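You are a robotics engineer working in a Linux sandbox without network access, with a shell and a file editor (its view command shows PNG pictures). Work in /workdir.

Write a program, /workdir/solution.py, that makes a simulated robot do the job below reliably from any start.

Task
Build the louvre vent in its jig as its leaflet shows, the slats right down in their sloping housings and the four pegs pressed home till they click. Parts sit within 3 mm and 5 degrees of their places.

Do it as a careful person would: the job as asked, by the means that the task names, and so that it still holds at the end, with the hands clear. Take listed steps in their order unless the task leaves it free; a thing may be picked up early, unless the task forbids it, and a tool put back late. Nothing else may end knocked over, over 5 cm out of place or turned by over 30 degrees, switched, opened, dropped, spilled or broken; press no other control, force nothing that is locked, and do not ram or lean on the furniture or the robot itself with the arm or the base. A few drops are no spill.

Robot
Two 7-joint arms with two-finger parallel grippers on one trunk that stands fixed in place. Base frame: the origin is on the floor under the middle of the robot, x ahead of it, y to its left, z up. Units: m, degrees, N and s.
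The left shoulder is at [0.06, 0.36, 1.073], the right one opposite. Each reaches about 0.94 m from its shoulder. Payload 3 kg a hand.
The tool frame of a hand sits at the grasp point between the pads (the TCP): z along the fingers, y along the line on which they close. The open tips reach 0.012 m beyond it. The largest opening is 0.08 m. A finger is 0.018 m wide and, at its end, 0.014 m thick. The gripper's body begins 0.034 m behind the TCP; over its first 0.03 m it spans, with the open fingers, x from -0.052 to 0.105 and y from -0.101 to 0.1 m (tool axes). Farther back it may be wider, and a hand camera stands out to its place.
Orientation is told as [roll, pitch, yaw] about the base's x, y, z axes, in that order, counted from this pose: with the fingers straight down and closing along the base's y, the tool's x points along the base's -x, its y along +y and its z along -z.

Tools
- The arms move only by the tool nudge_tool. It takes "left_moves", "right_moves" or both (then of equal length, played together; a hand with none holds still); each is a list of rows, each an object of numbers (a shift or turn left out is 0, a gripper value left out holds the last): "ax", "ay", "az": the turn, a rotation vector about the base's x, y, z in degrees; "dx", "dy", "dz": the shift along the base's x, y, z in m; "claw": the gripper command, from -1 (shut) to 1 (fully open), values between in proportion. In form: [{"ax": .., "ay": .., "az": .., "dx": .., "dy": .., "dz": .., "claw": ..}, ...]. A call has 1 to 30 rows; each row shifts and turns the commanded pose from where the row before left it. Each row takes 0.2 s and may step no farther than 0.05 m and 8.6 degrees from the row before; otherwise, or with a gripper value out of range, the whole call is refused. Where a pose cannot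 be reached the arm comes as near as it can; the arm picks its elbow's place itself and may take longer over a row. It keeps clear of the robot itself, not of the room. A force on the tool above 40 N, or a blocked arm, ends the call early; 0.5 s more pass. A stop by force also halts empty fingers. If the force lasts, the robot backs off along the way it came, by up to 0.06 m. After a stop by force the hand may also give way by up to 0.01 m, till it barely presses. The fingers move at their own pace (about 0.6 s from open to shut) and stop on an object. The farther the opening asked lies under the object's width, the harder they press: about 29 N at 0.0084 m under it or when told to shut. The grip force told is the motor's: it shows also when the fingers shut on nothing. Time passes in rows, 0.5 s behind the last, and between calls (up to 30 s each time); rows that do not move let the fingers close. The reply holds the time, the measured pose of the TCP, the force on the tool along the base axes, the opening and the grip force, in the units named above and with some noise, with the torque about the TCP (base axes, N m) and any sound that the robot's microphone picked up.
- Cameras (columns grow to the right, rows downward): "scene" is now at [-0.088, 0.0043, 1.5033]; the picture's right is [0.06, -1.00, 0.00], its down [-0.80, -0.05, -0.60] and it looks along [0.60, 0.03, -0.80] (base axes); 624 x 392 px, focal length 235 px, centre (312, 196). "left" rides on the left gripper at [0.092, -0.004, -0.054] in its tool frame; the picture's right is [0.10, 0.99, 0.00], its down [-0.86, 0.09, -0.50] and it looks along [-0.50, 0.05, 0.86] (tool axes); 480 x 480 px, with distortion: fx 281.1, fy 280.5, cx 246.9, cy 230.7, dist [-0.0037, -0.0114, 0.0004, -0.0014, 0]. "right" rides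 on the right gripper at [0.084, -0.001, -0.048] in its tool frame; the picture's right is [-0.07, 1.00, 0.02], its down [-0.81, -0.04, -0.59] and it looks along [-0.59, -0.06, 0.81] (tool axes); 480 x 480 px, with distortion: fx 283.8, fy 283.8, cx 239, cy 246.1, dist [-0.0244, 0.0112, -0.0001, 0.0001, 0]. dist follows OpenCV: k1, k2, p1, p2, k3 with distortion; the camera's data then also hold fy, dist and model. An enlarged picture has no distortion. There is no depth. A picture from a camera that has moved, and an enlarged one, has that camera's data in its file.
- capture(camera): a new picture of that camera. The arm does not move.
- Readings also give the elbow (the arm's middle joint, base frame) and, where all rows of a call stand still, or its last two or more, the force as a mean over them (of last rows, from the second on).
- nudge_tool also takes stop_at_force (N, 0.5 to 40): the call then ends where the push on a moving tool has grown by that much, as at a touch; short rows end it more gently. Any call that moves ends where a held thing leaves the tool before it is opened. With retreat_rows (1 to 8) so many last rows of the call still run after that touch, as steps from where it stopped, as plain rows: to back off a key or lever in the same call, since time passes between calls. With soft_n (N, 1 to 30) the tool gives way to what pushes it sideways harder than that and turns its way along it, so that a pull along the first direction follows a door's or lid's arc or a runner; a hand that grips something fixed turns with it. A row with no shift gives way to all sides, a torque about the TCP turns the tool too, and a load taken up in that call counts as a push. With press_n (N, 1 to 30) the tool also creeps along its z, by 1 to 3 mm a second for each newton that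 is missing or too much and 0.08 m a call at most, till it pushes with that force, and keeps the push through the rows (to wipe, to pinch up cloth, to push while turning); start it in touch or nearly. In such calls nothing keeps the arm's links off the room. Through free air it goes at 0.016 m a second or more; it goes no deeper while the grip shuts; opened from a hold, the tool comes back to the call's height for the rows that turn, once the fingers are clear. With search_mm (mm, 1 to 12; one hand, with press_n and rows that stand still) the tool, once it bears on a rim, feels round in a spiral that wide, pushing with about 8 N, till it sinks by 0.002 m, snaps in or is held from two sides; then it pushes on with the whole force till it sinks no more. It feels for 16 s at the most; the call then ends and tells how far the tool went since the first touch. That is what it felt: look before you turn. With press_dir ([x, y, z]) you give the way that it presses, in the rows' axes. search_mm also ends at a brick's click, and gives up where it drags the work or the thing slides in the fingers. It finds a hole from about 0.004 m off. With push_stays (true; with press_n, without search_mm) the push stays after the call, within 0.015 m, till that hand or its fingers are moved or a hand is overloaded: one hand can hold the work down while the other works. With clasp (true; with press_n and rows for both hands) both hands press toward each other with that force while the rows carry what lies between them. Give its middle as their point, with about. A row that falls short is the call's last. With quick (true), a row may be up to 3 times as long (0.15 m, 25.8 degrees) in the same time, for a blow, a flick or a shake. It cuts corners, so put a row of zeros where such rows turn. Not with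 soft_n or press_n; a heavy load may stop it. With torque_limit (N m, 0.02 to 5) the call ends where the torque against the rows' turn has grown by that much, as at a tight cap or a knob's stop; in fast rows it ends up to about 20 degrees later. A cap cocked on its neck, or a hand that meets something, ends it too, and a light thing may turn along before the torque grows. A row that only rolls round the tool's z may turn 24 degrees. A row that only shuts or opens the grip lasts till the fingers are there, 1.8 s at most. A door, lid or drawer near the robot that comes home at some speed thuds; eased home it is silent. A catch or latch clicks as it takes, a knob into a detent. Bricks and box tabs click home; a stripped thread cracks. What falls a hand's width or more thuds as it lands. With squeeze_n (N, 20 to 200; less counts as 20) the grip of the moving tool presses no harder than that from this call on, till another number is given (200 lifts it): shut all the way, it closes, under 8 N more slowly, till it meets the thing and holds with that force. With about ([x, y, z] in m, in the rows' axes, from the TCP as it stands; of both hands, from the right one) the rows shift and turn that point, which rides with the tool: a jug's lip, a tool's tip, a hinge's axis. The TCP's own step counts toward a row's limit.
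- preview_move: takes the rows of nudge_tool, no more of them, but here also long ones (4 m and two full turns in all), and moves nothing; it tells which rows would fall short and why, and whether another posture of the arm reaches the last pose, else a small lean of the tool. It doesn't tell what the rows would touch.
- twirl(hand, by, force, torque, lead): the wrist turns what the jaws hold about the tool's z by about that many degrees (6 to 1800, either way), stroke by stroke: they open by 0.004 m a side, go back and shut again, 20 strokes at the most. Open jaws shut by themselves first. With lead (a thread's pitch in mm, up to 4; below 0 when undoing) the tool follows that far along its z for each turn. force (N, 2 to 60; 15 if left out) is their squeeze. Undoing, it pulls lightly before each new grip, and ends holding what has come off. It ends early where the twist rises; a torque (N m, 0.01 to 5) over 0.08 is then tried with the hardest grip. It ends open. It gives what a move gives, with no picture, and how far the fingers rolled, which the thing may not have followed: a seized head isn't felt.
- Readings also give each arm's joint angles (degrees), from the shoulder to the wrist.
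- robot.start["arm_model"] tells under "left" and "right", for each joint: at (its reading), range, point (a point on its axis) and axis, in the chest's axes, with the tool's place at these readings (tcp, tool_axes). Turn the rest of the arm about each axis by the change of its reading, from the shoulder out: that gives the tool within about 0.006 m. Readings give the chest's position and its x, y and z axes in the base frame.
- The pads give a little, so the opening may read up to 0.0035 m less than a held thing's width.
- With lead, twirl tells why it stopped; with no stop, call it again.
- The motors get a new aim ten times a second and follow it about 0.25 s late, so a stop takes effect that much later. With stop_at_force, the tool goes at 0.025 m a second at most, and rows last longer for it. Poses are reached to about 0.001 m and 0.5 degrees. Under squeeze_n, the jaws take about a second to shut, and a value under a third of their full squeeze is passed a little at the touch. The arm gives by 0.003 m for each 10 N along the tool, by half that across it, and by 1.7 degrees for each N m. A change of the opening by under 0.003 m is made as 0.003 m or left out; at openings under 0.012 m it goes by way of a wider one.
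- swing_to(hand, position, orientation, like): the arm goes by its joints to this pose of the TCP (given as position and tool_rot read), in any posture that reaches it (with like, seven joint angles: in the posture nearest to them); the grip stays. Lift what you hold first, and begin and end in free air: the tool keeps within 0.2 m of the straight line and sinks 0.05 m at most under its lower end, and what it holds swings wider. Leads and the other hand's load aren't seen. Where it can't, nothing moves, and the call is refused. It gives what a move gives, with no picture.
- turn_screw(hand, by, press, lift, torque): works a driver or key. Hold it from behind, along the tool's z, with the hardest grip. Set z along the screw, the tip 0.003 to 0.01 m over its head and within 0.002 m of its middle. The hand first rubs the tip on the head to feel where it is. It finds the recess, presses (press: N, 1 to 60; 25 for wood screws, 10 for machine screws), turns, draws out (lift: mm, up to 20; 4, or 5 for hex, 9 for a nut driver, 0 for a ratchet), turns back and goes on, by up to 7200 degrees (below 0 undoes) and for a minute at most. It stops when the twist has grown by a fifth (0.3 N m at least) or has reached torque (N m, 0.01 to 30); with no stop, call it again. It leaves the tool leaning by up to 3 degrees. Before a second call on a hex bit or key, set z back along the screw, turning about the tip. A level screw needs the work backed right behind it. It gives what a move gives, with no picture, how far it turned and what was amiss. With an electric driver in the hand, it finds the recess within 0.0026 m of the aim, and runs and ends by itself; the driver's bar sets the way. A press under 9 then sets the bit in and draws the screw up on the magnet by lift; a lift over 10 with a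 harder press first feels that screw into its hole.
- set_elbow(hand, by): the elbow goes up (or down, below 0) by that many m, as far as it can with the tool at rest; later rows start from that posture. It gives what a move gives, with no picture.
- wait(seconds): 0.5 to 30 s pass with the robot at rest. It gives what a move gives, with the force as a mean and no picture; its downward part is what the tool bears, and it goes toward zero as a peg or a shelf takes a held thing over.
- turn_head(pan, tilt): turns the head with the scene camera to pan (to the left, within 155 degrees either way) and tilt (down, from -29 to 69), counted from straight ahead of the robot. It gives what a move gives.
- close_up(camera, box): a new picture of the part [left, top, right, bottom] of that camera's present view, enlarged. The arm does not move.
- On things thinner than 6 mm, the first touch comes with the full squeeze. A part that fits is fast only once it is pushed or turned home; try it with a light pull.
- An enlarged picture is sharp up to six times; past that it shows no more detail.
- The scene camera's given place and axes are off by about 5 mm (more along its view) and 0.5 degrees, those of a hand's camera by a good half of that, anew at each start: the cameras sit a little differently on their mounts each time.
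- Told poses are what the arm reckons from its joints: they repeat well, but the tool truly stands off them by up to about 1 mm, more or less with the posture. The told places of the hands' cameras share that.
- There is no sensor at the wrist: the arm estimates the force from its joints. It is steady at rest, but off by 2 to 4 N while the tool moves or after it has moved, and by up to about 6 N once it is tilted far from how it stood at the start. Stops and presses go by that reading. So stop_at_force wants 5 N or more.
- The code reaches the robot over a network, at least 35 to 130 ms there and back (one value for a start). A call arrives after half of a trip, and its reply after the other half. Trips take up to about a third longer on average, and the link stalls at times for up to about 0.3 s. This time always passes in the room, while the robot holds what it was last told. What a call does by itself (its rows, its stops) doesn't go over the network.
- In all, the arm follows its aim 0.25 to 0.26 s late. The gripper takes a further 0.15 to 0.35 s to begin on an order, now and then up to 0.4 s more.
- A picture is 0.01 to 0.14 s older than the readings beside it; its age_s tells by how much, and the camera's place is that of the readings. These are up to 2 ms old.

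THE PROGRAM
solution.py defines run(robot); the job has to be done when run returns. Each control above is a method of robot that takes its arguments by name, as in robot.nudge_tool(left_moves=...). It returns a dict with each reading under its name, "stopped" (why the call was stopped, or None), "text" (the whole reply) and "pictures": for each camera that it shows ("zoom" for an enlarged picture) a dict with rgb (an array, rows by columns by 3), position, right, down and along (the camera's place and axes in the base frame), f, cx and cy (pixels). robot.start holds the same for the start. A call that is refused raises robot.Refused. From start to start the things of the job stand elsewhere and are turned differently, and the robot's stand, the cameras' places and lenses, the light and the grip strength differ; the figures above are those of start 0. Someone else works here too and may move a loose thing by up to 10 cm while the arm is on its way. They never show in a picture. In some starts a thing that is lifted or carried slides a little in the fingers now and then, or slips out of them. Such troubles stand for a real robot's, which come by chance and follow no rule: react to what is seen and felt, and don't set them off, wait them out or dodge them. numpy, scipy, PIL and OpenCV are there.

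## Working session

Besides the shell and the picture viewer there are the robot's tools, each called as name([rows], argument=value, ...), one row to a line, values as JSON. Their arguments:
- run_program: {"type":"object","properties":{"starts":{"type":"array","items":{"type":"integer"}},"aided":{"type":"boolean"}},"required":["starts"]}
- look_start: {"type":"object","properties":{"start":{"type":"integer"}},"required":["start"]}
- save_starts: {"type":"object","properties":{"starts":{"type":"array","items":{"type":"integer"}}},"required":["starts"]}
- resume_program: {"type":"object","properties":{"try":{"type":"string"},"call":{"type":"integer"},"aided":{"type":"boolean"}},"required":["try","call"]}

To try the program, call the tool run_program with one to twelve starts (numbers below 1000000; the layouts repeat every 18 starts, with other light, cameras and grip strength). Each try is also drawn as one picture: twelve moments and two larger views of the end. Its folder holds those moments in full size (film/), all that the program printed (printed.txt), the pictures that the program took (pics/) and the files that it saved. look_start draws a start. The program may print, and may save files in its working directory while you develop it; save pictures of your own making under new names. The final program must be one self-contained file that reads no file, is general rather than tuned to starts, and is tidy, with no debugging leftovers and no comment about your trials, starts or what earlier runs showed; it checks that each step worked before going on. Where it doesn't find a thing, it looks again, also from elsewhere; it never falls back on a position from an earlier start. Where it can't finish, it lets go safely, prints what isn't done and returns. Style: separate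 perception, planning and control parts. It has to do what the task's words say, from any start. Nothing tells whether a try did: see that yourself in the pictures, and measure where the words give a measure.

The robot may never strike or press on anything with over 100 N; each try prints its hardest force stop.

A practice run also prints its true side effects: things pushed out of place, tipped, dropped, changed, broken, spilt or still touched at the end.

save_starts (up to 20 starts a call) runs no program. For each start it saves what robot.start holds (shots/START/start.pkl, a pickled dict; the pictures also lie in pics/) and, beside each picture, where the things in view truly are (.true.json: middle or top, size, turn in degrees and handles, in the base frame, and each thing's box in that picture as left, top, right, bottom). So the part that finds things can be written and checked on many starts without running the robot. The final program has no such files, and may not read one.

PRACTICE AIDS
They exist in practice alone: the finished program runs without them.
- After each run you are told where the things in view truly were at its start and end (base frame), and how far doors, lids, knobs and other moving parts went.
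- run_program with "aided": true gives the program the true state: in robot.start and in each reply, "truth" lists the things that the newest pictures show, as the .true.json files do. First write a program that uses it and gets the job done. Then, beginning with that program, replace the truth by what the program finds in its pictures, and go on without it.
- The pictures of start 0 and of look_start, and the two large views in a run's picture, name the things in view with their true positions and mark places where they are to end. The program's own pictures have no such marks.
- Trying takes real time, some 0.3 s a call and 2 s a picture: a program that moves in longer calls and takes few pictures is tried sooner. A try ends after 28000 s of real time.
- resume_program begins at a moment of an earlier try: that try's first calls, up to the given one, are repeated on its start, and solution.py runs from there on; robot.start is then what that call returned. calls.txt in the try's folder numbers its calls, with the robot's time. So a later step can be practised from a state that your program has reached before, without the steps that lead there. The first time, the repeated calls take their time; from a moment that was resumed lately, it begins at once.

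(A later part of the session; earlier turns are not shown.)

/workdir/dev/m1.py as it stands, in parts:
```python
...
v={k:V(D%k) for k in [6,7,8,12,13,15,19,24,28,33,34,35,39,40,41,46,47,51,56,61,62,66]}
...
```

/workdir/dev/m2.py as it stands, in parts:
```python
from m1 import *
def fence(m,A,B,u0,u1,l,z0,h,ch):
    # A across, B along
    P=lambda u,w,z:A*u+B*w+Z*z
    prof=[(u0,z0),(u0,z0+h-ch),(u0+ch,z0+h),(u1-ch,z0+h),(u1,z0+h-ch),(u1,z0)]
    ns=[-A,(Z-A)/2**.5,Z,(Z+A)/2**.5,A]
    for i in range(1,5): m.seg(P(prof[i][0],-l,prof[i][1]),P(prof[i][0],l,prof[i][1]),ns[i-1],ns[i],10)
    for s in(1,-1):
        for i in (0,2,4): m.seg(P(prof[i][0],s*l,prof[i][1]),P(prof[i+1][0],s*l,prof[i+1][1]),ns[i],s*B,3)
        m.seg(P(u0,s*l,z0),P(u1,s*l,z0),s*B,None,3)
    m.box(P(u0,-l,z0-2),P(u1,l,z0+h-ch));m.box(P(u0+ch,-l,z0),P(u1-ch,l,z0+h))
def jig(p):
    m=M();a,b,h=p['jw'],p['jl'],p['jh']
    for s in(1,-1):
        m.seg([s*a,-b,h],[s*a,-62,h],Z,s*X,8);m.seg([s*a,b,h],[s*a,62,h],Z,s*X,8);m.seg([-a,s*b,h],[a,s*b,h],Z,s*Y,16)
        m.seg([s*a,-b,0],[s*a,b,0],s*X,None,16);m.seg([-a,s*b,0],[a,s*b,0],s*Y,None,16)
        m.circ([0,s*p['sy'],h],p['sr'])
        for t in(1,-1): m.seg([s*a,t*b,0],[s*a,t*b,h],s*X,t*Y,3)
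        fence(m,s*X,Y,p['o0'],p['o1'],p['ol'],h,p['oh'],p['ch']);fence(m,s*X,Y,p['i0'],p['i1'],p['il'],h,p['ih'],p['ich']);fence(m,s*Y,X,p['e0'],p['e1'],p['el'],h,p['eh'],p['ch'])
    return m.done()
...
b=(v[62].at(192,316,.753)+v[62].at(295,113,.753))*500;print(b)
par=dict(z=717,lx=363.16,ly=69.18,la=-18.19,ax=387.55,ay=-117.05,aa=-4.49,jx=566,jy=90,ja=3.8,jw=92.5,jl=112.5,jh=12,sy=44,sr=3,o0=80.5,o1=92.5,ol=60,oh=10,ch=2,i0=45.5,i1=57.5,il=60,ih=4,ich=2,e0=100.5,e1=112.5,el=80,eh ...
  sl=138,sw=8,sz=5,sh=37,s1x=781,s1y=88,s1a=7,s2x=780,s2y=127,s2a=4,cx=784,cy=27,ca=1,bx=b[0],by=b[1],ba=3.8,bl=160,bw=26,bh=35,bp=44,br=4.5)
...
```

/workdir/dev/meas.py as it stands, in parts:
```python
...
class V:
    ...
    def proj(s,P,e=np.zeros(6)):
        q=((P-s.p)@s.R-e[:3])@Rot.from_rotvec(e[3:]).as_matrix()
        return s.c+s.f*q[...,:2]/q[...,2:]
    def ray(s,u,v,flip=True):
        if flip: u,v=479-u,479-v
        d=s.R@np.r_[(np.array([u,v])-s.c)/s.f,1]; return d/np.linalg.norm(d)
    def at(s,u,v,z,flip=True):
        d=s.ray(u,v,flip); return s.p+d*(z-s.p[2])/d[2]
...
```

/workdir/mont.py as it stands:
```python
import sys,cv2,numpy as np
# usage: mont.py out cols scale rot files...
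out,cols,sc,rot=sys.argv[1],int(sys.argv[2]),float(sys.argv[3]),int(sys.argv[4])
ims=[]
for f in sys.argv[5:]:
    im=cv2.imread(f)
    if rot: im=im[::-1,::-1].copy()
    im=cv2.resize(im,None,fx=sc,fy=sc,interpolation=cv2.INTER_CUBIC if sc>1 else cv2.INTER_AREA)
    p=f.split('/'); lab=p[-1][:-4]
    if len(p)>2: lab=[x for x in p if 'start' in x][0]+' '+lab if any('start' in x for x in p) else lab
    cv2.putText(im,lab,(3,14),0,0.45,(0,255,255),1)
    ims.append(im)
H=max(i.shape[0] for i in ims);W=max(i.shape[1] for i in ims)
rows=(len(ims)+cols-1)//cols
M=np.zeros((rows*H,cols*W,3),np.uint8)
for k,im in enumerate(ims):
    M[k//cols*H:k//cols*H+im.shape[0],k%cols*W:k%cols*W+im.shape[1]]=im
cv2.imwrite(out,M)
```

View /workdir/pics/a.png

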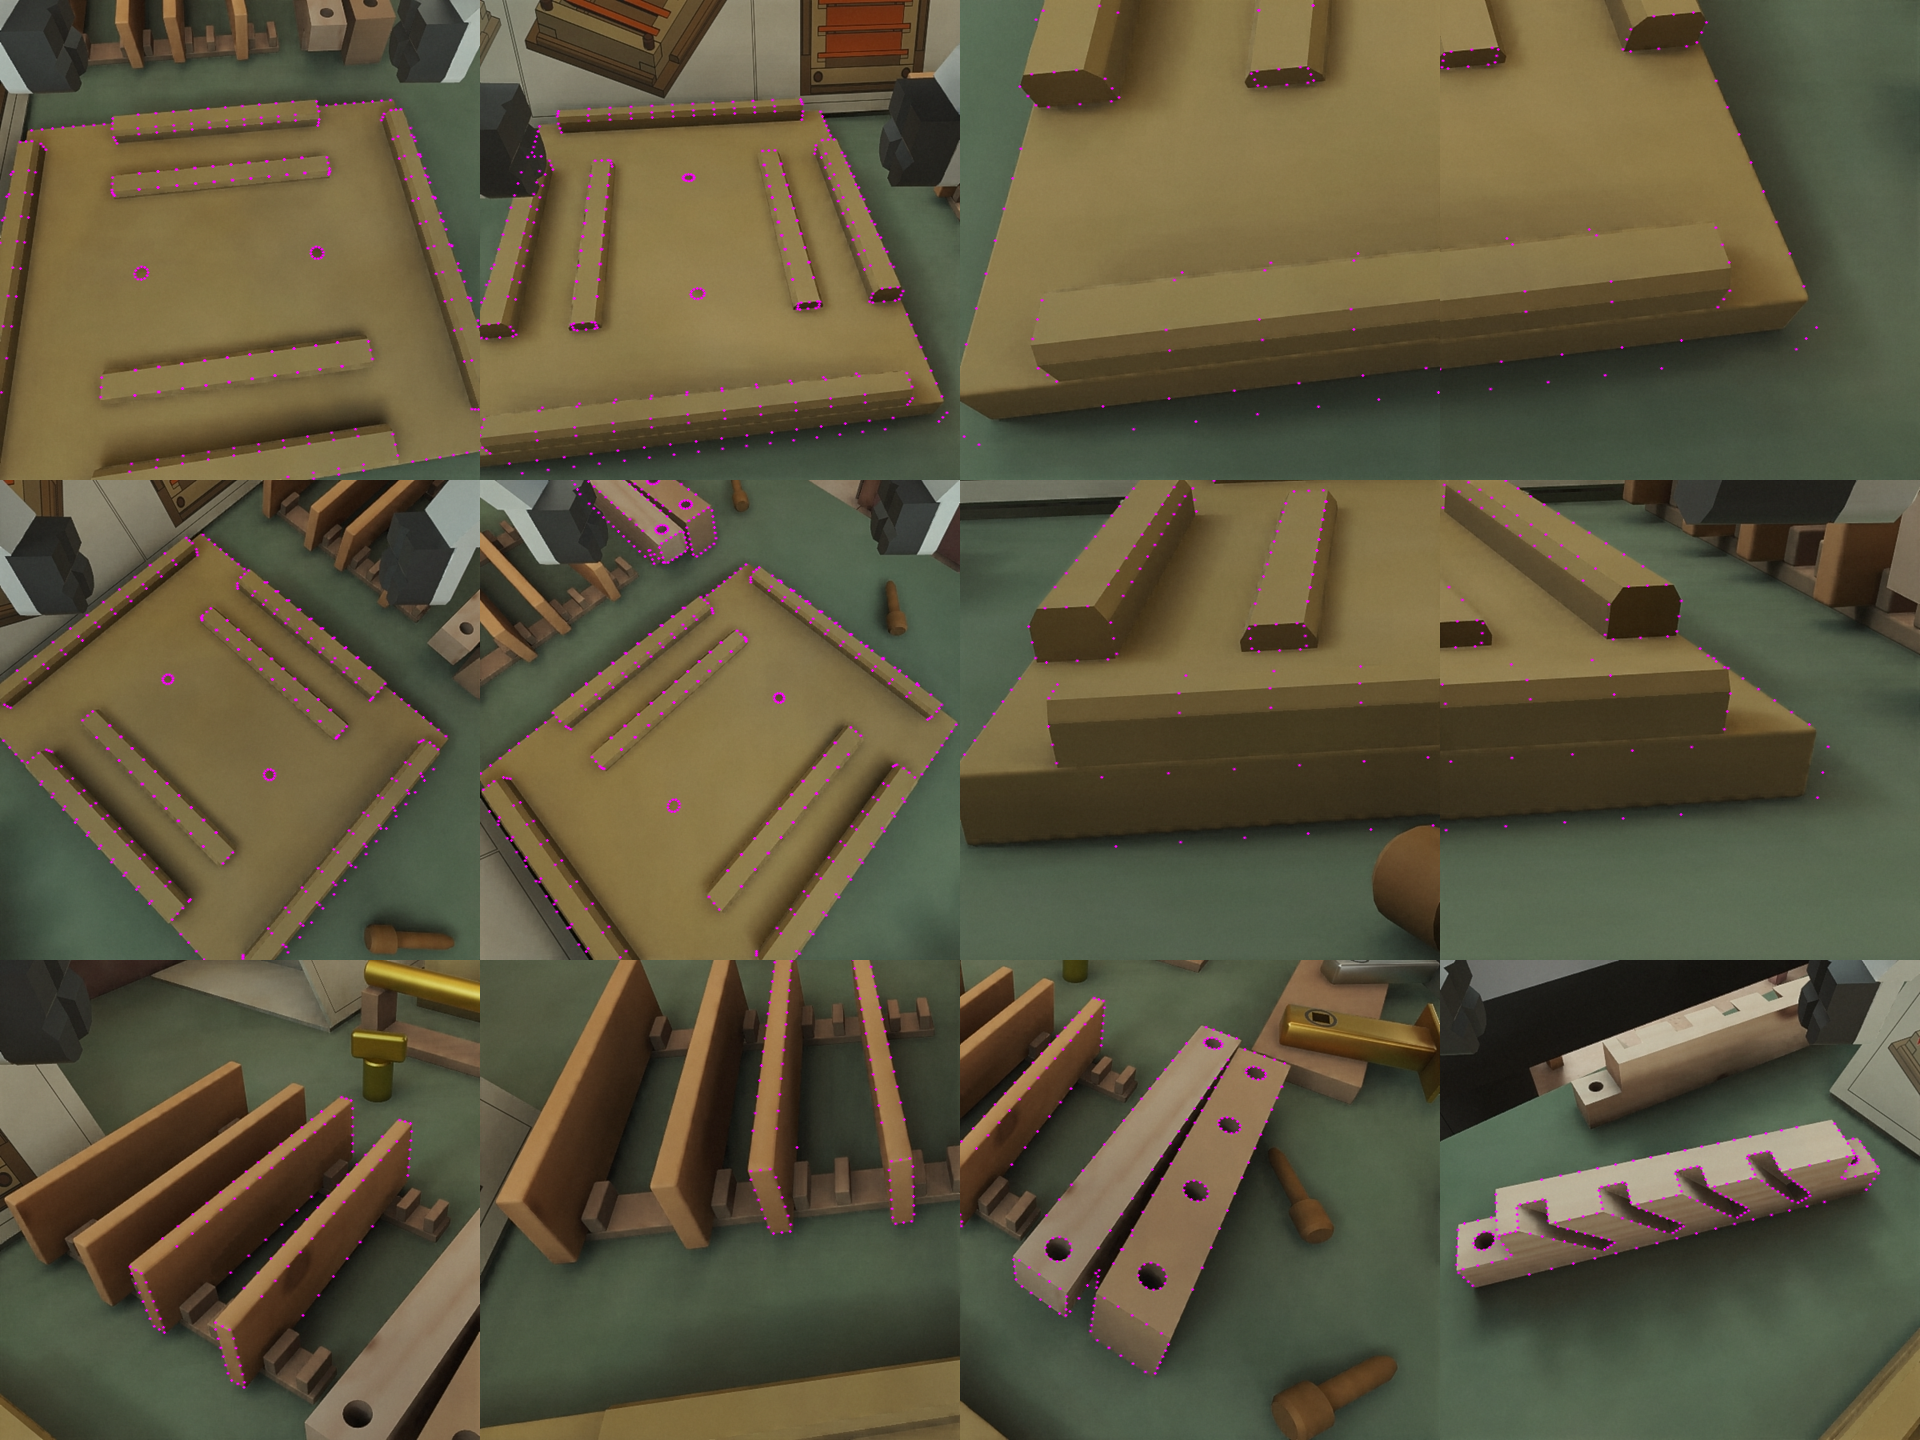

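```bash
cd /workdir/dev; sed -i 's/jw=92.5,jl=112.5,jh=12,sy=44,sr=3,o0=80.5,o1=92.5,ol=60,oh=10,ch=2,i0=45.5,i1=57.5,il=60,ih=4,ich=2,e0=100.5,e1=112.5/jw=96,jl=114,jh=12,sy=45,sr=3.3,o0=80.5,o1=94.5,ol=60,oh=10,ch=2,chz=3,i0=43.5,i1=57.5,il=60,ih=5,ich=2,ichz=3,e0=101,e1=112.5/; s/def fence(m,A,B,u0,u1,l,z0,h,ch)/def fence(m,A,B,u0,u1,l,z0,h,ch,chz)/; s/z0+h-ch)/z0+h-chz)/g' m2.py; sed -i "s/p\['ch'\])/p['ch'],p['chz'])/g; s/p\['ich'\])/p['ich'],p['ichz'])/g" m2.py; python3 m2.py | grep -v '^ \['
cat > m3.py <<'E'
from m1 import *
# peg silhouette from view 28 (rectified on the plane through its axis)
w=v[28];e=np.array([0.32,-1.85,-1.78,.15,4.3,.4])/1000
a=w.at(78,250,.724);b=w.at(405,192,.7205);d=(b-a)/np.linalg.norm(b-a);n=np.cross(d,w.p-a);n/=np.linalg.norm(n)
s,t=np.meshgrid(np.arange(-8,60,.05),np.arange(-12,12,.05))
uv=w.proj(a+(s[...,None]*d+t[...,None]*n)/1000,e).astype(np.float32)
im=cv2.remap(w.rgb,uv[...,0],uv[...,1],cv2.INTER_CUBIC).astype(float)
m=(im[...,0]-im[...,1])>5
W=m.sum(0)*.05;i0=np.flatnonzero(W>2)[0]
print([(round(k*.05,1),round(float(W[i0+k]),1)) for k in range(0,len(W)-i0,20)])
E
python3 m3.py
```

```text
[791.355    1.4463 753.    ]
16 2509 0.658
10 2544 0.426
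8 2561 0.311
5 2573 0.169
3 2547 0.112
2 2524 0.097
2 2523 0.096
{'z': 718.99, 'lx': 363.66, 'ly': 69.24, 'la': -18.33, 'ax': 387.55, 'ay': -117.05, 'aa': -4.49, 'jx': 565.05, 'jy': 90.97, 'ja': 3.59, 'jw': 95.78, 'jl': 117.31, 'jh': 11.56, 'sy': 45.06, 'sr': 3.27, 'o0': 80.55, 'o1': 94.63, 'ol': 60.05, 'oh': 10.11, 'ch': 1.98, 'chz': 3.07, 'i0': 45.49, 'i1': 55.59, 'il': 60.04, 'ih': 5.06, 'ich': 0.01, 'ichz': -0.05, 'e0': 100.56, 'e1': 112.63, 'el': 80.09, 'eh': 10.14, 'sl': 137.71, 'sw': 7.58, 'sz': 5.56, 'sh': 35.97, 's1x': 780.9, 's1y': 88.24, 's1a': 6.83, 's2x': 780.17, 's2y': 127.28, 's2a': 3.55, 'cx': 783.48, 'cy': 27.68, 'ca': 1.06, 'bx': 786.05, 'by': -0.15, 'ba': 3.61, 'bl': 150.18, 'bw': 26.17, 'bh': 37.8, 'bp': 40.02, 'br': 4.61}
cam [ 0.3745 -0.9335 -3.4564  0.757   1.8546  2.3404]
[[-0.06  0.03  0.02 -0.31 -0.22 -0.2 ]
[(0.0, 2.2), (1.0, 12.2), (2.0, 13.7), (3.0, 14.2), (4.0, 14.1), (5.0, 14.1), (6.0, 14.1), (7.0, 14.1), (8.0, 14.1), (9.0, 14.1), (10.0, 14.1), (11.0, 14.1), (12.0, 14.1), (13.0, 14.0), (14.0, 14.1), (15.0, 12.4), (16.0, 8.0), (17.0, 8.1), (18.0, 8.1), (19.0, 8.2), (20.0, 8.1), (21.0, 8.1), (22.0, 8.1), (23.0, 8.1), (24.0, 8.1), (25.0, 8.1), (26.0, 8.0), (27.0, 8.1), (28.0, 8.0), (29.0, 8.0), (30.0, 8.0), (31.0, 8.0), (32.0, 8.1), (33.0, 8.0), (34.0, 7.9), (35.0, 8.0), (36.0, 8.0), (37.0, 8.0), (38.0, 8.0), (39.0, 7.9), (40.0, 8.0), (41.0, 8.0), (42.0, 7.9), (43.0, 7.9), (44.0, 7.9), (45.0, 7.9), (46.0, 7.6), (47.0, 6.9), (48.0, 6.4), (49.0, 5.7), (50.0, 5.0), (51.0, 3.1), (52.0, 0.0), (53.0, 0.0), (54.0, 0.0), (55.0, 0.0), (56.0, 0.0), (57.0, 0.0), (58.0, 0.0), (59.0, 0.0), (60.0, 0.0), (61.0, 0.0)]
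```

```bash
cd /workdir; cat > solution.py <<'E'
import numpy as np, time
def show(tag,r,h='right'):
    print(tag,r['clock'],r[h+'_position'],r[h+'_tool_rot'],r[h+'_wrist_force'],r[h+'_finger_gap'],r['stopped'])
def run(robot):
    for pan,tilt in [(0,0),(45,5),(50,40),(-50,40)]:
        r=robot.turn_head(pan=pan,tilt=tilt); print(r['pictures'].keys())
        robot.capture(camera='scene')
    r=robot.turn_head(pan=5,tilt=50)
    r=robot.swing_to(hand='right',position=[0.56,0.03,0.86],orientation=[0,0,60]); show('swing',r)
    print(r["right joints allow a turn about the tool's z of"])
    for i in range(3): show('wait',robot.wait(seconds=0.5))
    for i in range(3): show('zero',robot.nudge_tool(right_moves=[{}]))
    for k in 'dx','dy','dz':
        for i in range(4): show(k+'+.2',robot.nudge_tool(right_moves=[{k:0.0002}]))
        for i in range(4): show(k+'-.2',robot.nudge_tool(right_moves=[{k:-0.0002}]))
    for k in 'az',:
        for i in range(4): show(k+'+.1',robot.nudge_tool(right_moves=[{k:0.1}]))
        for i in range(4): show(k+'-.1',robot.nudge_tool(right_moves=[{k:-0.1}]))
    for i in range(6): show('down5',robot.nudge_tool(right_moves=[{'dz':-0.005}],stop_at_force=5))
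    show('up30',robot.nudge_tool(right_moves=[{'dz':0.03}]))
    for i in range(3): show('wait',robot.wait(seconds=0.5))
    show('x-100',robot.nudge_tool(right_moves=[{'dx':-0.05}]*2))
    for i in range(3): show('wait',robot.wait(seconds=0.5))
    for c in (1,0.4,-0.2,-0.7,-1):
        r=robot.nudge_tool(right_moves=[{'claw':c}]); show('claw',r)
        robot.close_up(camera='right',box=[0,0,480,480])
        robot.close_up(camera='right',box=[0,240,240,480])
        robot.close_up(camera='right',box=[240,240,480,480])
    robot.close_up(camera='right',box=[170,310,340,480])
E
```

```text
(no output)
```

run_program(starts=[0], aided=true)

```text
start 0: the program crashed; ended at 11 s after 10 calls; force stops 0; side effects: none; picture: runs/007_start0/film.png
truly, at the start (base frame, m): left stile middle [0.363, 0.069, 0.738], turned -18.0 degrees; lapped rail middle [0.387, -0.118, 0.738], turned -5.0 degrees; right stile middle [0.282, 0.158, 0.738], turned -4.0 degrees; lapped rail middle [0.784, 0.027, 0.738], turned -179.0 degrees; cedar slat middle [0.781, 0.088, 0.742], turned 7.0 degrees; cedar slat middle [0.78, 0.127, 0.742], turned 4.0 degrees; cedar slat middle [0.776, 0.155, 0.742], turned 4.0 degrees; cedar slat middle [0.773, 0.198, 0.742], turned 4.0 degrees; oak peg middle [0.562, -0.076, 0.724], turned -112.0 degrees; oak peg middle [0.744, -0.072, 0.724], turned -97.0 degrees; oak peg middle [0.818, -0.034, 0.724], turned 103.0 degrees; oak peg middle [0.843, -0.099, 0.724], turned -110.0 degrees; louvre vent leaflet middle [0.551, 0.309, 0.854], turned 4.0 degrees; manifold leaflet middle [0.537, 0.531, 0.854], turned -176.0 degrees
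truly, at the end (base frame, m): left stile middle [0.363, 0.069, 0.738], turned -18.0 degrees; lapped rail middle [0.387, -0.118, 0.738], turned -5.0 degrees; right stile middle [0.282, 0.158, 0.738], turned -4.0 degrees; lapped rail middle [0.784, 0.027, 0.738], turned -179.0 degrees; cedar slat middle [0.781, 0.088, 0.742], turned 7.0 degrees; cedar slat middle [0.78, 0.127, 0.742], turned 4.0 degrees; cedar slat middle [0.776, 0.155, 0.742], turned 4.0 degrees; cedar slat middle [0.773, 0.198, 0.742], turned 4.0 degrees; oak peg middle [0.562, -0.076, 0.724], turned -112.0 degrees; oak peg middle [0.744, -0.072, 0.724], turned -97.0 degrees; oak peg middle [0.818, -0.034, 0.724], turned 103.0 degrees; oak peg middle [0.843, -0.099, 0.724], turned -110.0 degrees; louvre vent leaflet middle [0.551, 0.309, 0.854], turned 4.0 degrees; manifold leaflet middle [0.537, 0.531, 0.854], turned -176.0 degrees; brass bathroom bolt middle [0.931, -0.031, 0.74], turned 17.0 degrees; brass thumbturn middle [0.919, 0.159, 0.739], turned 24.0 degrees
dict_keys([])
dict_keys([])
dict_keys([])
dict_keys([])
swing 10.8 [0.5603, 0.0304, 0.8603] [-0.1, 0.1, 60.0] [-0.6, -0.6, -1.3] 0.0801 None
Traceback (most recent call last):
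  File "solution.py", line 10, in run
    print(r["right joints allow a turn about the tool's z of"])
          ~^^^^^^^^^^^^^^^^^^^^^^^^^^^^^^^^^^^^^^^^^^^^^^^^^^^
KeyError: "right joints allow a turn about the tool's z of"
```

```bash
cd /workdir; sed -i '/joints allow/d' solution.py; sed -i "s/^    print(tag,\(.*\))$/    print(tag,\1,file=open('log.txt','a'))/" solution.py; head -4 solution.py
```

```text
import numpy as np, time
def show(tag,r,h='right'):
    print(tag,r['clock'],r[h+'_position'],r[h+'_tool_rot'],r[h+'_wrist_force'],r[h+'_finger_gap'],r['stopped'],file=open('log.txt','a'))
def run(robot):
```

run_program(starts=[0], aided=true)

```text
start 0: the program ran to its end; ended at 61 s after 83 calls; force stops 0; side effects: none; picture: runs/008_start0/film.png
truly, at the start (base frame, m): left stile middle [0.363, 0.069, 0.738], turned -18.0 degrees; lapped rail middle [0.387, -0.118, 0.738], turned -5.0 degrees; right stile middle [0.282, 0.158, 0.738], turned -4.0 degrees; lapped rail middle [0.784, 0.027, 0.738], turned -179.0 degrees; cedar slat middle [0.781, 0.088, 0.742], turned 7.0 degrees; cedar slat middle [0.78, 0.127, 0.742], turned 4.0 degrees; cedar slat middle [0.776, 0.155, 0.742], turned 4.0 degrees; cedar slat middle [0.773, 0.198, 0.742], turned 4.0 degrees; oak peg middle [0.562, -0.076, 0.724], turned -112.0 degrees; oak peg middle [0.744, -0.072, 0.724], turned -97.0 degrees; oak peg middle [0.818, -0.034, 0.724], turned 103.0 degrees; oak peg middle [0.843, -0.099, 0.724], turned -110.0 degrees; louvre vent leaflet middle [0.551, 0.309, 0.854], turned 4.0 degrees; manifold leaflet middle [0.537, 0.531, 0.854], turned -176.0 degrees
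truly, at the end (base frame, m): left stile middle [0.363, 0.069, 0.738], turned -18.0 degrees; lapped rail middle [0.387, -0.118, 0.738], turned -5.0 degrees; right stile middle [0.282, 0.158, 0.738], turned -4.0 degrees; lapped rail middle [0.784, 0.027, 0.738], turned -179.0 degrees; cedar slat middle [0.781, 0.088, 0.742], turned 7.0 degrees; cedar slat middle [0.78, 0.127, 0.742], turned 4.0 degrees; cedar slat middle [0.776, 0.155, 0.742], turned 4.0 degrees; cedar slat middle [0.773, 0.198, 0.742], turned 4.0 degrees; oak peg middle [0.562, -0.076, 0.724], turned -112.0 degrees; oak peg middle [0.744, -0.072, 0.724], turned -97.0 degrees; oak peg middle [0.818, -0.034, 0.724], turned 103.0 degrees; oak peg middle [0.843, -0.099, 0.724], turned -110.0 degrees; louvre vent leaflet middle [0.551, 0.309, 0.854], turned 4.0 degrees; manifold leaflet middle [0.537, 0.531, 0.854], turned -176.0 degrees
dict_keys([])
dict_keys([])
dict_keys([])
dict_keys([])
```

```bash
cd /workdir; cat runs/008_start0/log.txt | sed 's/ None//; s/ 0.0801//'; python3 mont.py pics/a.png 2 1.0 0 $(ls runs/008_start0/pics/*scene.png | tail -4);  python3 mont.py pics/b.png 4 0.9 1 $(ls runs/008_start0/pics/*zoom.png | sed -n '1p;3p;2p;4p;9p;8p;10p;16p')
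```

```text
swing 10.8 [0.5601, 0.0304, 0.8603] [-0.1, 0.1, 60.0] [-0.6, -0.5, -1.3]
wait 11.8 [0.56, 0.0302, 0.8601] [-0.1, 0.0, 59.8] [-0.7, -0.2, -1.4]
wait 12.9 [0.56, 0.0302, 0.8601] [-0.1, 0.0, 59.8] [-0.6, -0.3, -1.4]
wait 14.0 [0.56, 0.0302, 0.8601] [-0.1, 0.0, 59.8] [-0.5, -0.2, -1.4]
zero 14.7 [0.56, 0.0302, 0.8601] [-0.1, 0.0, 59.8] [-0.5, -0.2, -1.4]
zero 15.5 [0.56, 0.0302, 0.8601] [-0.1, 0.0, 59.8] [-0.5, -0.3, -1.5]
zero 16.3 [0.56, 0.0302, 0.8601] [-0.1, 0.0, 59.8] [-0.6, -0.1, -1.5]
dx+.2 17.1 [0.56, 0.0302, 0.8601] [-0.1, 0.0, 59.8] [-0.6, -0.1, -1.4]
dx+.2 17.8 [0.56, 0.0302, 0.8601] [-0.1, 0.0, 59.8] [-0.6, -0.1, -1.5]
dx+.2 18.6 [0.56, 0.0302, 0.8601] [-0.1, 0.0, 59.8] [-0.7, -0.2, -1.4]
dx+.2 19.4 [0.5612, 0.0302, 0.8603] [-0.1, 0.0, 59.8] [-1.1, -0.1, -1.5]
dx-.2 20.1 [0.5611, 0.0303, 0.8603] [-0.1, 0.0, 59.8] [-1.2, -0.2, -1.5]
dx-.2 20.9 [0.5604, 0.0302, 0.8602] [-0.1, 0.0, 59.8] [-0.5, 0.0, -1.5]
dx-.2 21.7 [0.5605, 0.0299, 0.86] [-0.1, 0.0, 59.8] [-0.7, -0.1, -1.5]
dx-.2 22.5 [0.5605, 0.0299, 0.86] [-0.1, 0.0, 59.8] [-0.7, -0.2, -1.5]
dy+.2 23.2 [0.5605, 0.0299, 0.86] [-0.1, 0.0, 59.8] [-0.7, -0.1, -1.6]
dy+.2 24.0 [0.5605, 0.0299, 0.86] [-0.1, 0.0, 59.8] [-0.7, -0.2, -1.6]
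dy+.2 24.8 [0.5604, 0.0313, 0.86] [-0.1, 0.0, 59.8] [-0.7, -0.4, -1.5]
dy+.2 25.6 [0.5605, 0.0312, 0.86] [-0.1, 0.0, 59.8] [-0.5, -0.3, -1.5]
dy-.2 26.4 [0.5605, 0.0312, 0.86] [-0.1, 0.0, 59.8] [-0.5, -0.3, -1.5]
dy-.2 27.1 [0.5605, 0.0312, 0.86] [-0.1, 0.0, 59.8] [-0.6, -0.3, -1.5]
dy-.2 27.9 [0.5597, 0.0304, 0.8599] [-0.1, 0.0, 59.8] [-0.4, -0.5, -1.3]
dy-.2 28.7 [0.5596, 0.0305, 0.8598] [-0.1, 0.0, 59.8] [-0.5, -0.5, -1.1]
dz+.2 29.5 [0.5596, 0.0305, 0.8599] [-0.1, 0.0, 59.8] [-0.5, -0.4, -1.1]
dz+.2 30.2 [0.5596, 0.0305, 0.8599] [-0.1, 0.0, 59.8] [-0.5, -0.5, -1.2]
dz+.2 31.0 [0.5597, 0.0304, 0.8611] [-0.1, 0.0, 59.8] [-0.6, -0.3, -1.4]
dz+.2 31.8 [0.5597, 0.0304, 0.8611] [-0.1, 0.0, 59.8] [-0.5, -0.4, -1.4]
dz-.2 32.6 [0.5597, 0.0304, 0.8611] [-0.1, 0.0, 59.8] [-0.6, -0.3, -1.5]
dz-.2 33.4 [0.5597, 0.0304, 0.8611] [-0.1, 0.0, 59.8] [-0.6, -0.4, -1.5]
dz-.2 34.1 [0.5597, 0.0303, 0.8601] [-0.1, 0.0, 59.8] [-0.5, -0.4, -1.2]
dz-.2 34.9 [0.5596, 0.0303, 0.8601] [-0.1, 0.0, 59.8] [-0.5, -0.4, -1.2]
az+.1 35.9 [0.5596, 0.0303, 0.8601] [-0.1, 0.0, 59.8] [-0.5, -0.4, -1.2]
az+.1 36.6 [0.5597, 0.0303, 0.8601] [-0.1, 0.0, 60.3] [-0.4, -0.5, -1.3]
az+.1 37.5 [0.5596, 0.0303, 0.8601] [-0.1, 0.0, 60.3] [-0.3, -0.4, -1.3]
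az+.1 38.2 [0.5596, 0.0303, 0.8601] [-0.1, 0.0, 60.3] [-0.4, -0.5, -1.3]
az-.1 39.0 [0.5597, 0.0303, 0.8601] [-0.1, 0.0, 60.3] [-0.4, -0.4, -1.3]
az-.1 39.8 [0.5596, 0.0303, 0.8601] [-0.1, 0.0, 60.3] [-0.4, -0.4, -1.4]
az-.1 40.6 [0.5596, 0.0303, 0.8601] [-0.1, 0.0, 60.3] [-0.3, -0.4, -1.3]
az-.1 41.3 [0.5596, 0.0303, 0.8601] [-0.1, 0.0, 60.3] [-0.4, -0.4, -1.3]
down5 42.1 [0.5599, 0.0304, 0.8553] [-0.1, 0.0, 60.3] [-0.3, -0.7, -0.4]
down5 42.9 [0.5596, 0.0296, 0.8492] [0.0, 0.1, 59.8] [-1.2, -0.7, -0.6]
down5 43.7 [0.5598, 0.0299, 0.8455] [-0.1, 0.0, 59.9] [-0.8, -1.6, -0.1]
down5 44.5 [0.5597, 0.0301, 0.84] [-0.1, 0.0, 59.9] [-0.2, -1.7, 0.8]
down5 45.2 [0.56, 0.0299, 0.8344] [0.0, 0.1, 59.9] [-0.3, -0.7, 1.0]
down5 46.0 [0.5598, 0.03, 0.8305] [0.0, 0.1, 59.9] [-0.4, -0.8, 0.8]
up30 46.8 [0.5604, 0.0301, 0.8605] [0.0, 0.0, 59.9] [0.7, 0.2, -1.2]
wait 47.9 [0.5602, 0.0301, 0.8603] [0.0, 0.0, 59.9] [0.4, -0.1, -1.2]
wait 49.0 [0.5602, 0.0301, 0.8603] [0.0, 0.0, 59.9] [0.6, 0.1, -1.2]
wait 50.1 [0.5602, 0.0301, 0.8603] [0.0, 0.0, 59.9] [0.5, 0.1, -1.2]
x-100 51.1 [0.4592, 0.0289, 0.8598] [-0.2, -0.1, 59.8] [0.6, -0.4, -1.8]
wait 52.1 [0.4598, 0.0297, 0.8598] [0.0, 0.0, 59.9] [-0.3, -0.1, -1.4]
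wait 53.2 [0.4598, 0.0297, 0.8598] [0.0, 0.0, 59.9] [-0.3, -0.1, -1.5]
wait 54.3 [0.4598, 0.0297, 0.8598] [0.0, 0.0, 59.9] [-0.3, -0.1, -1.4]
claw 55.0 [0.4598, 0.0297, 0.8598] [0.0, 0.0, 59.9] [-0.3, -0.2, -1.4]
claw 56.4 [0.4598, 0.0297, 0.8598] [0.0, 0.0, 59.9] [-0.3, -0.1, -1.4] 0.0561
claw 57.8 [0.4598, 0.0297, 0.8598] [0.0, 0.0, 59.9] [-0.2, -0.1, -1.4] 0.0321
claw 59.2 [0.4598, 0.0297, 0.8598] [0.0, 0.0, 59.9] [-0.2, -0.1, -1.4] 0.012
claw 60.6 [0.4598, 0.0297, 0.8598] [0.0, 0.0, 59.9] [-0.2, -0.2, -1.4] 0.0
```

View /workdir/pics/a.png

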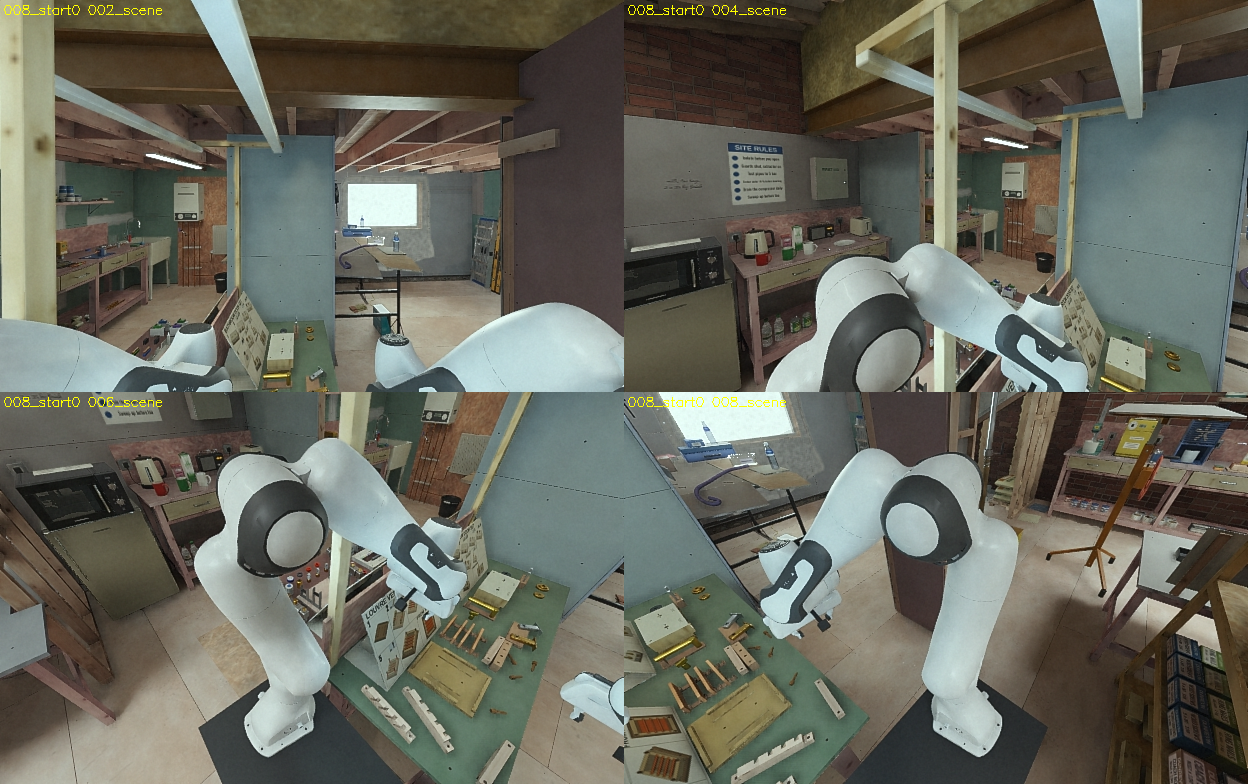

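View /workdir/pics/b.png

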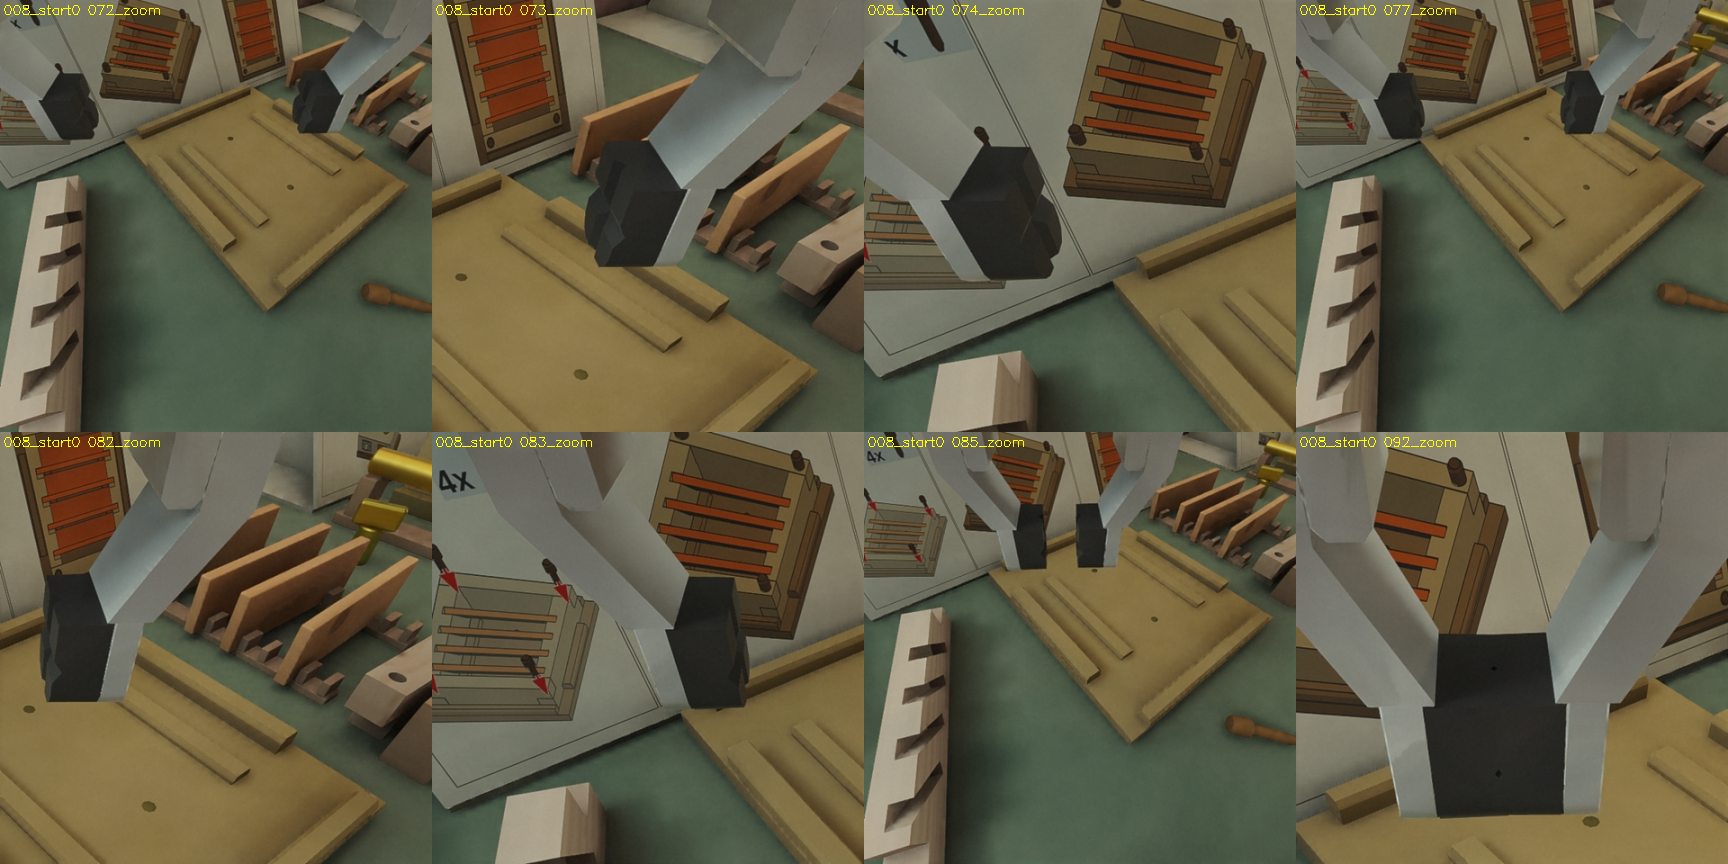

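```bash
cd /workdir; cat > solution.py <<'E'
import numpy as np, time
from scipy.spatial.transform import Rotation as Rot
def show(tag,r,h='right'):
    print(tag,r['clock'],r[h+'_position'],r[h+'_tool_rot'],r[h+'_wrist_force'],r[h+'_ft_torque'],r[h+'_joint angles'],r['stopped'],[l for l in r['text'].split('\n') if ':' not in l],file=open('log.txt','a'))
def run(robot):
    robot.nudge_tool(left_moves=[dict(dz=0.02,dx=-0.005)]*10,right_moves=[dict(claw=-1)]*10)
    a=np.radians(3.6);R=Rot.from_rotvec([0,0,a]).as_matrix();J=lambda x,y,z:[float(v) for v in np.array([.565,.091,.718])+R@[x,y,z]]
    for tag,p,o,d in [('tip',J(0,0,.06),[0,0,93.6],.05),
                    ('roll40',J(0,0.04,.10),[40,0,3.6],.08),
                    ('roll25',J(0,0.04,.08),[25,0,3.6],.08),
                    ('camdown45',J(0,0.04,.10),[0,-45,93.6],.09),
                    ('camdown30',J(0,0.04,.09),[0,-30,93.6],.08),
                    ('camdown60',J(0,0.04,.13),[0,-60,93.6],.1),
                    ('leaflet',J(0,0.089,.12),[0,0,3.6],.08),
                    ('leaflet2',J(0,0.109,.15),[0,0,3.6],.10),
                    ('via',J(0,-0.05,.25),[0,0,-86.4],0),
                    ('camup55',J(0,0.04,.09),[0,55,-86.4],.08),
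                    ('camup65',J(0,0.04,.09),[0,65,-86.4],.08),
                    ('camup45',J(0,0.04,.09),[0,45,-86.4],.08),
                    ]:
        try:
            r=robot.swing_to(hand='right',position=[p[0],p[1],p[2]+.06],orientation=o); show(tag+' swing',r)
        except robot.Refused as e: print(tag,e); continue
        if not d: continue
        robot.nudge_tool(right_moves=[dict(dz=-.02)]*3)
        r=robot.nudge_tool(right_moves=[dict(dz=-d/30)]*30,stop_at_force=5); show('   touch',r)
        if tag=='tip': print(r['text'])
        z=r['right_position'][2]
        r=robot.nudge_tool(right_moves=[dict(dz=(p[2]+.06-z)/6)]*6)
    print(robot.preview_move(right_moves=[dict(dx=.05),dict(dx=.3),dict(dx=.3)]))
E
cd dev; python3 - <<'E'
from meas import *
R=Rot.from_rotvec([0,0,np.radians(3.6)]).as_matrix();c=np.array([.565,.091,.718])
a=V('/workdir/runs/004_start0/pics/012_zoom');b=V('/workdir/runs/004_start0/pics/009_zoom')
for v,u,w,x in[(a,108,48,-.215),(b,335,13,.215)]:
    d=v.ray(u,w)@R;p=(v.p-c)@R;print(p+d*(x-p[0])/d[0])
E
```

```text
[-0.215   0.2798  0.2729]
[0.215  0.2739 0.2735]
```

run_program(starts=[0])

```text
start 0: the program ran to its end; ended at 120 s after 47 calls; force stops 0; side effects: none; picture: runs/009_start0/film.png
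truly, at the start (base frame, m): left stile middle [0.363, 0.069, 0.738], turned -18.0 degrees; lapped rail middle [0.387, -0.118, 0.738], turned -5.0 degrees; right stile middle [0.282, 0.158, 0.738], turned -4.0 degrees; lapped rail middle [0.784, 0.027, 0.738], turned -179.0 degrees; cedar slat middle [0.781, 0.088, 0.742], turned 7.0 degrees; cedar slat middle [0.78, 0.127, 0.742], turned 4.0 degrees; cedar slat middle [0.776, 0.155, 0.742], turned 4.0 degrees; cedar slat middle [0.773, 0.198, 0.742], turned 4.0 degrees; oak peg middle [0.562, -0.076, 0.724], turned -112.0 degrees; oak peg middle [0.744, -0.072, 0.724], turned -97.0 degrees; oak peg middle [0.818, -0.034, 0.724], turned 103.0 degrees; oak peg middle [0.843, -0.099, 0.724], turned -110.0 degrees; louvre vent leaflet middle [0.551, 0.309, 0.854], turned 4.0 degrees; manifold leaflet middle [0.537, 0.531, 0.854], turned -176.0 degrees
truly, at the end (base frame, m): left stile middle [0.363, 0.069, 0.738], turned -18.0 degrees; lapped rail middle [0.387, -0.118, 0.738], turned -5.0 degrees; right stile middle [0.282, 0.158, 0.738], turned -4.0 degrees; lapped rail middle [0.784, 0.027, 0.738], turned -179.0 degrees; cedar slat middle [0.781, 0.088, 0.742], turned 7.0 degrees; cedar slat middle [0.78, 0.127, 0.742], turned 4.0 degrees; cedar slat middle [0.776, 0.155, 0.742], turned 4.0 degrees; cedar slat middle [0.773, 0.198, 0.742], turned 4.0 degrees; oak peg middle [0.744, -0.072, 0.724], turned -97.0 degrees; oak peg middle [0.818, -0.034, 0.724], turned 103.0 degrees; oak peg middle [0.843, -0.099, 0.724], turned -110.0 degrees; louvre vent leaflet middle [0.551, 0.31, 0.854], turned 4.0 degrees; brass thumbturn middle [0.919, 0.159, 0.739], turned 24.0 degrees; manifold leaflet middle [0.537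, 0.531, 0.854], turned -176.0 degrees; brass bathroom bolt middle [0.931, -0.031, 0.74], turned 17.0 degrees; brass lever middle [0.992, 0.154, 0.75], turned 4.0 degrees
clock: 11.1
left_position: [0.42, 0.264, 1.2001]
left_tool_rot: [0.1, 0.1, 0.0]
left_wrist_force: [-0.6, -0.1, 0.1]
left_ft_torque: [-0.01, 0.1, -0.01]
left_finger_gap: 0.0801
left_finger_force: 0.1
left_joint angles: [6.6, -34.0, 6.4, 132.1, 3.5, 81.9, 11.4]
left_elbow: [-0.049, 0.363, 1.3808]
right_position: [0.565, 0.0911, 0.7424]
right_tool_rot: [0.0, -0.2, 93.6]
right_wrist_force: [-0.5, -0.4, -0.6]
right_ft_torque: [0.09, 0.06, 0.25]
right_finger_gap: 0.0
right_finger_force: 23.2
right_joint angles: [15.4, 56.5, 30.1, 91.6, -38.1, 42.4, -30.5]
right_elbow: [0.341, -0.2399, 1.1879]
right joints allow a turn about the tool's z of: [200.0, -190.0]
chest position: [-0.0001, 0.0002, 1.073]
chest axes: [[1.0, 0.0, 0.0], [0.0, 1.0, 0.0], [0.0, 0.0, 1.0]]
head pan, tilt: [3.2, 53.1]
stopped in row 23 (right hand): the force on the tool changed by as much as was asked; the commanded pose now lies on the row's line, as far along as the tool got
{'stopped': None, 'text': 'right hand would fall short: row 2, 3 (row 2: the arm is stretched; short by 0.139 m and 0.0 degrees; no clear posture reaches the last pose from here)', 'right hand would fall short': 'row 2, 3 (row 2: the arm is stretched; short by 0.139 m and 0.0 degrees; no clear posture reaches the last pose from here)', 'pictures': {}}
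```

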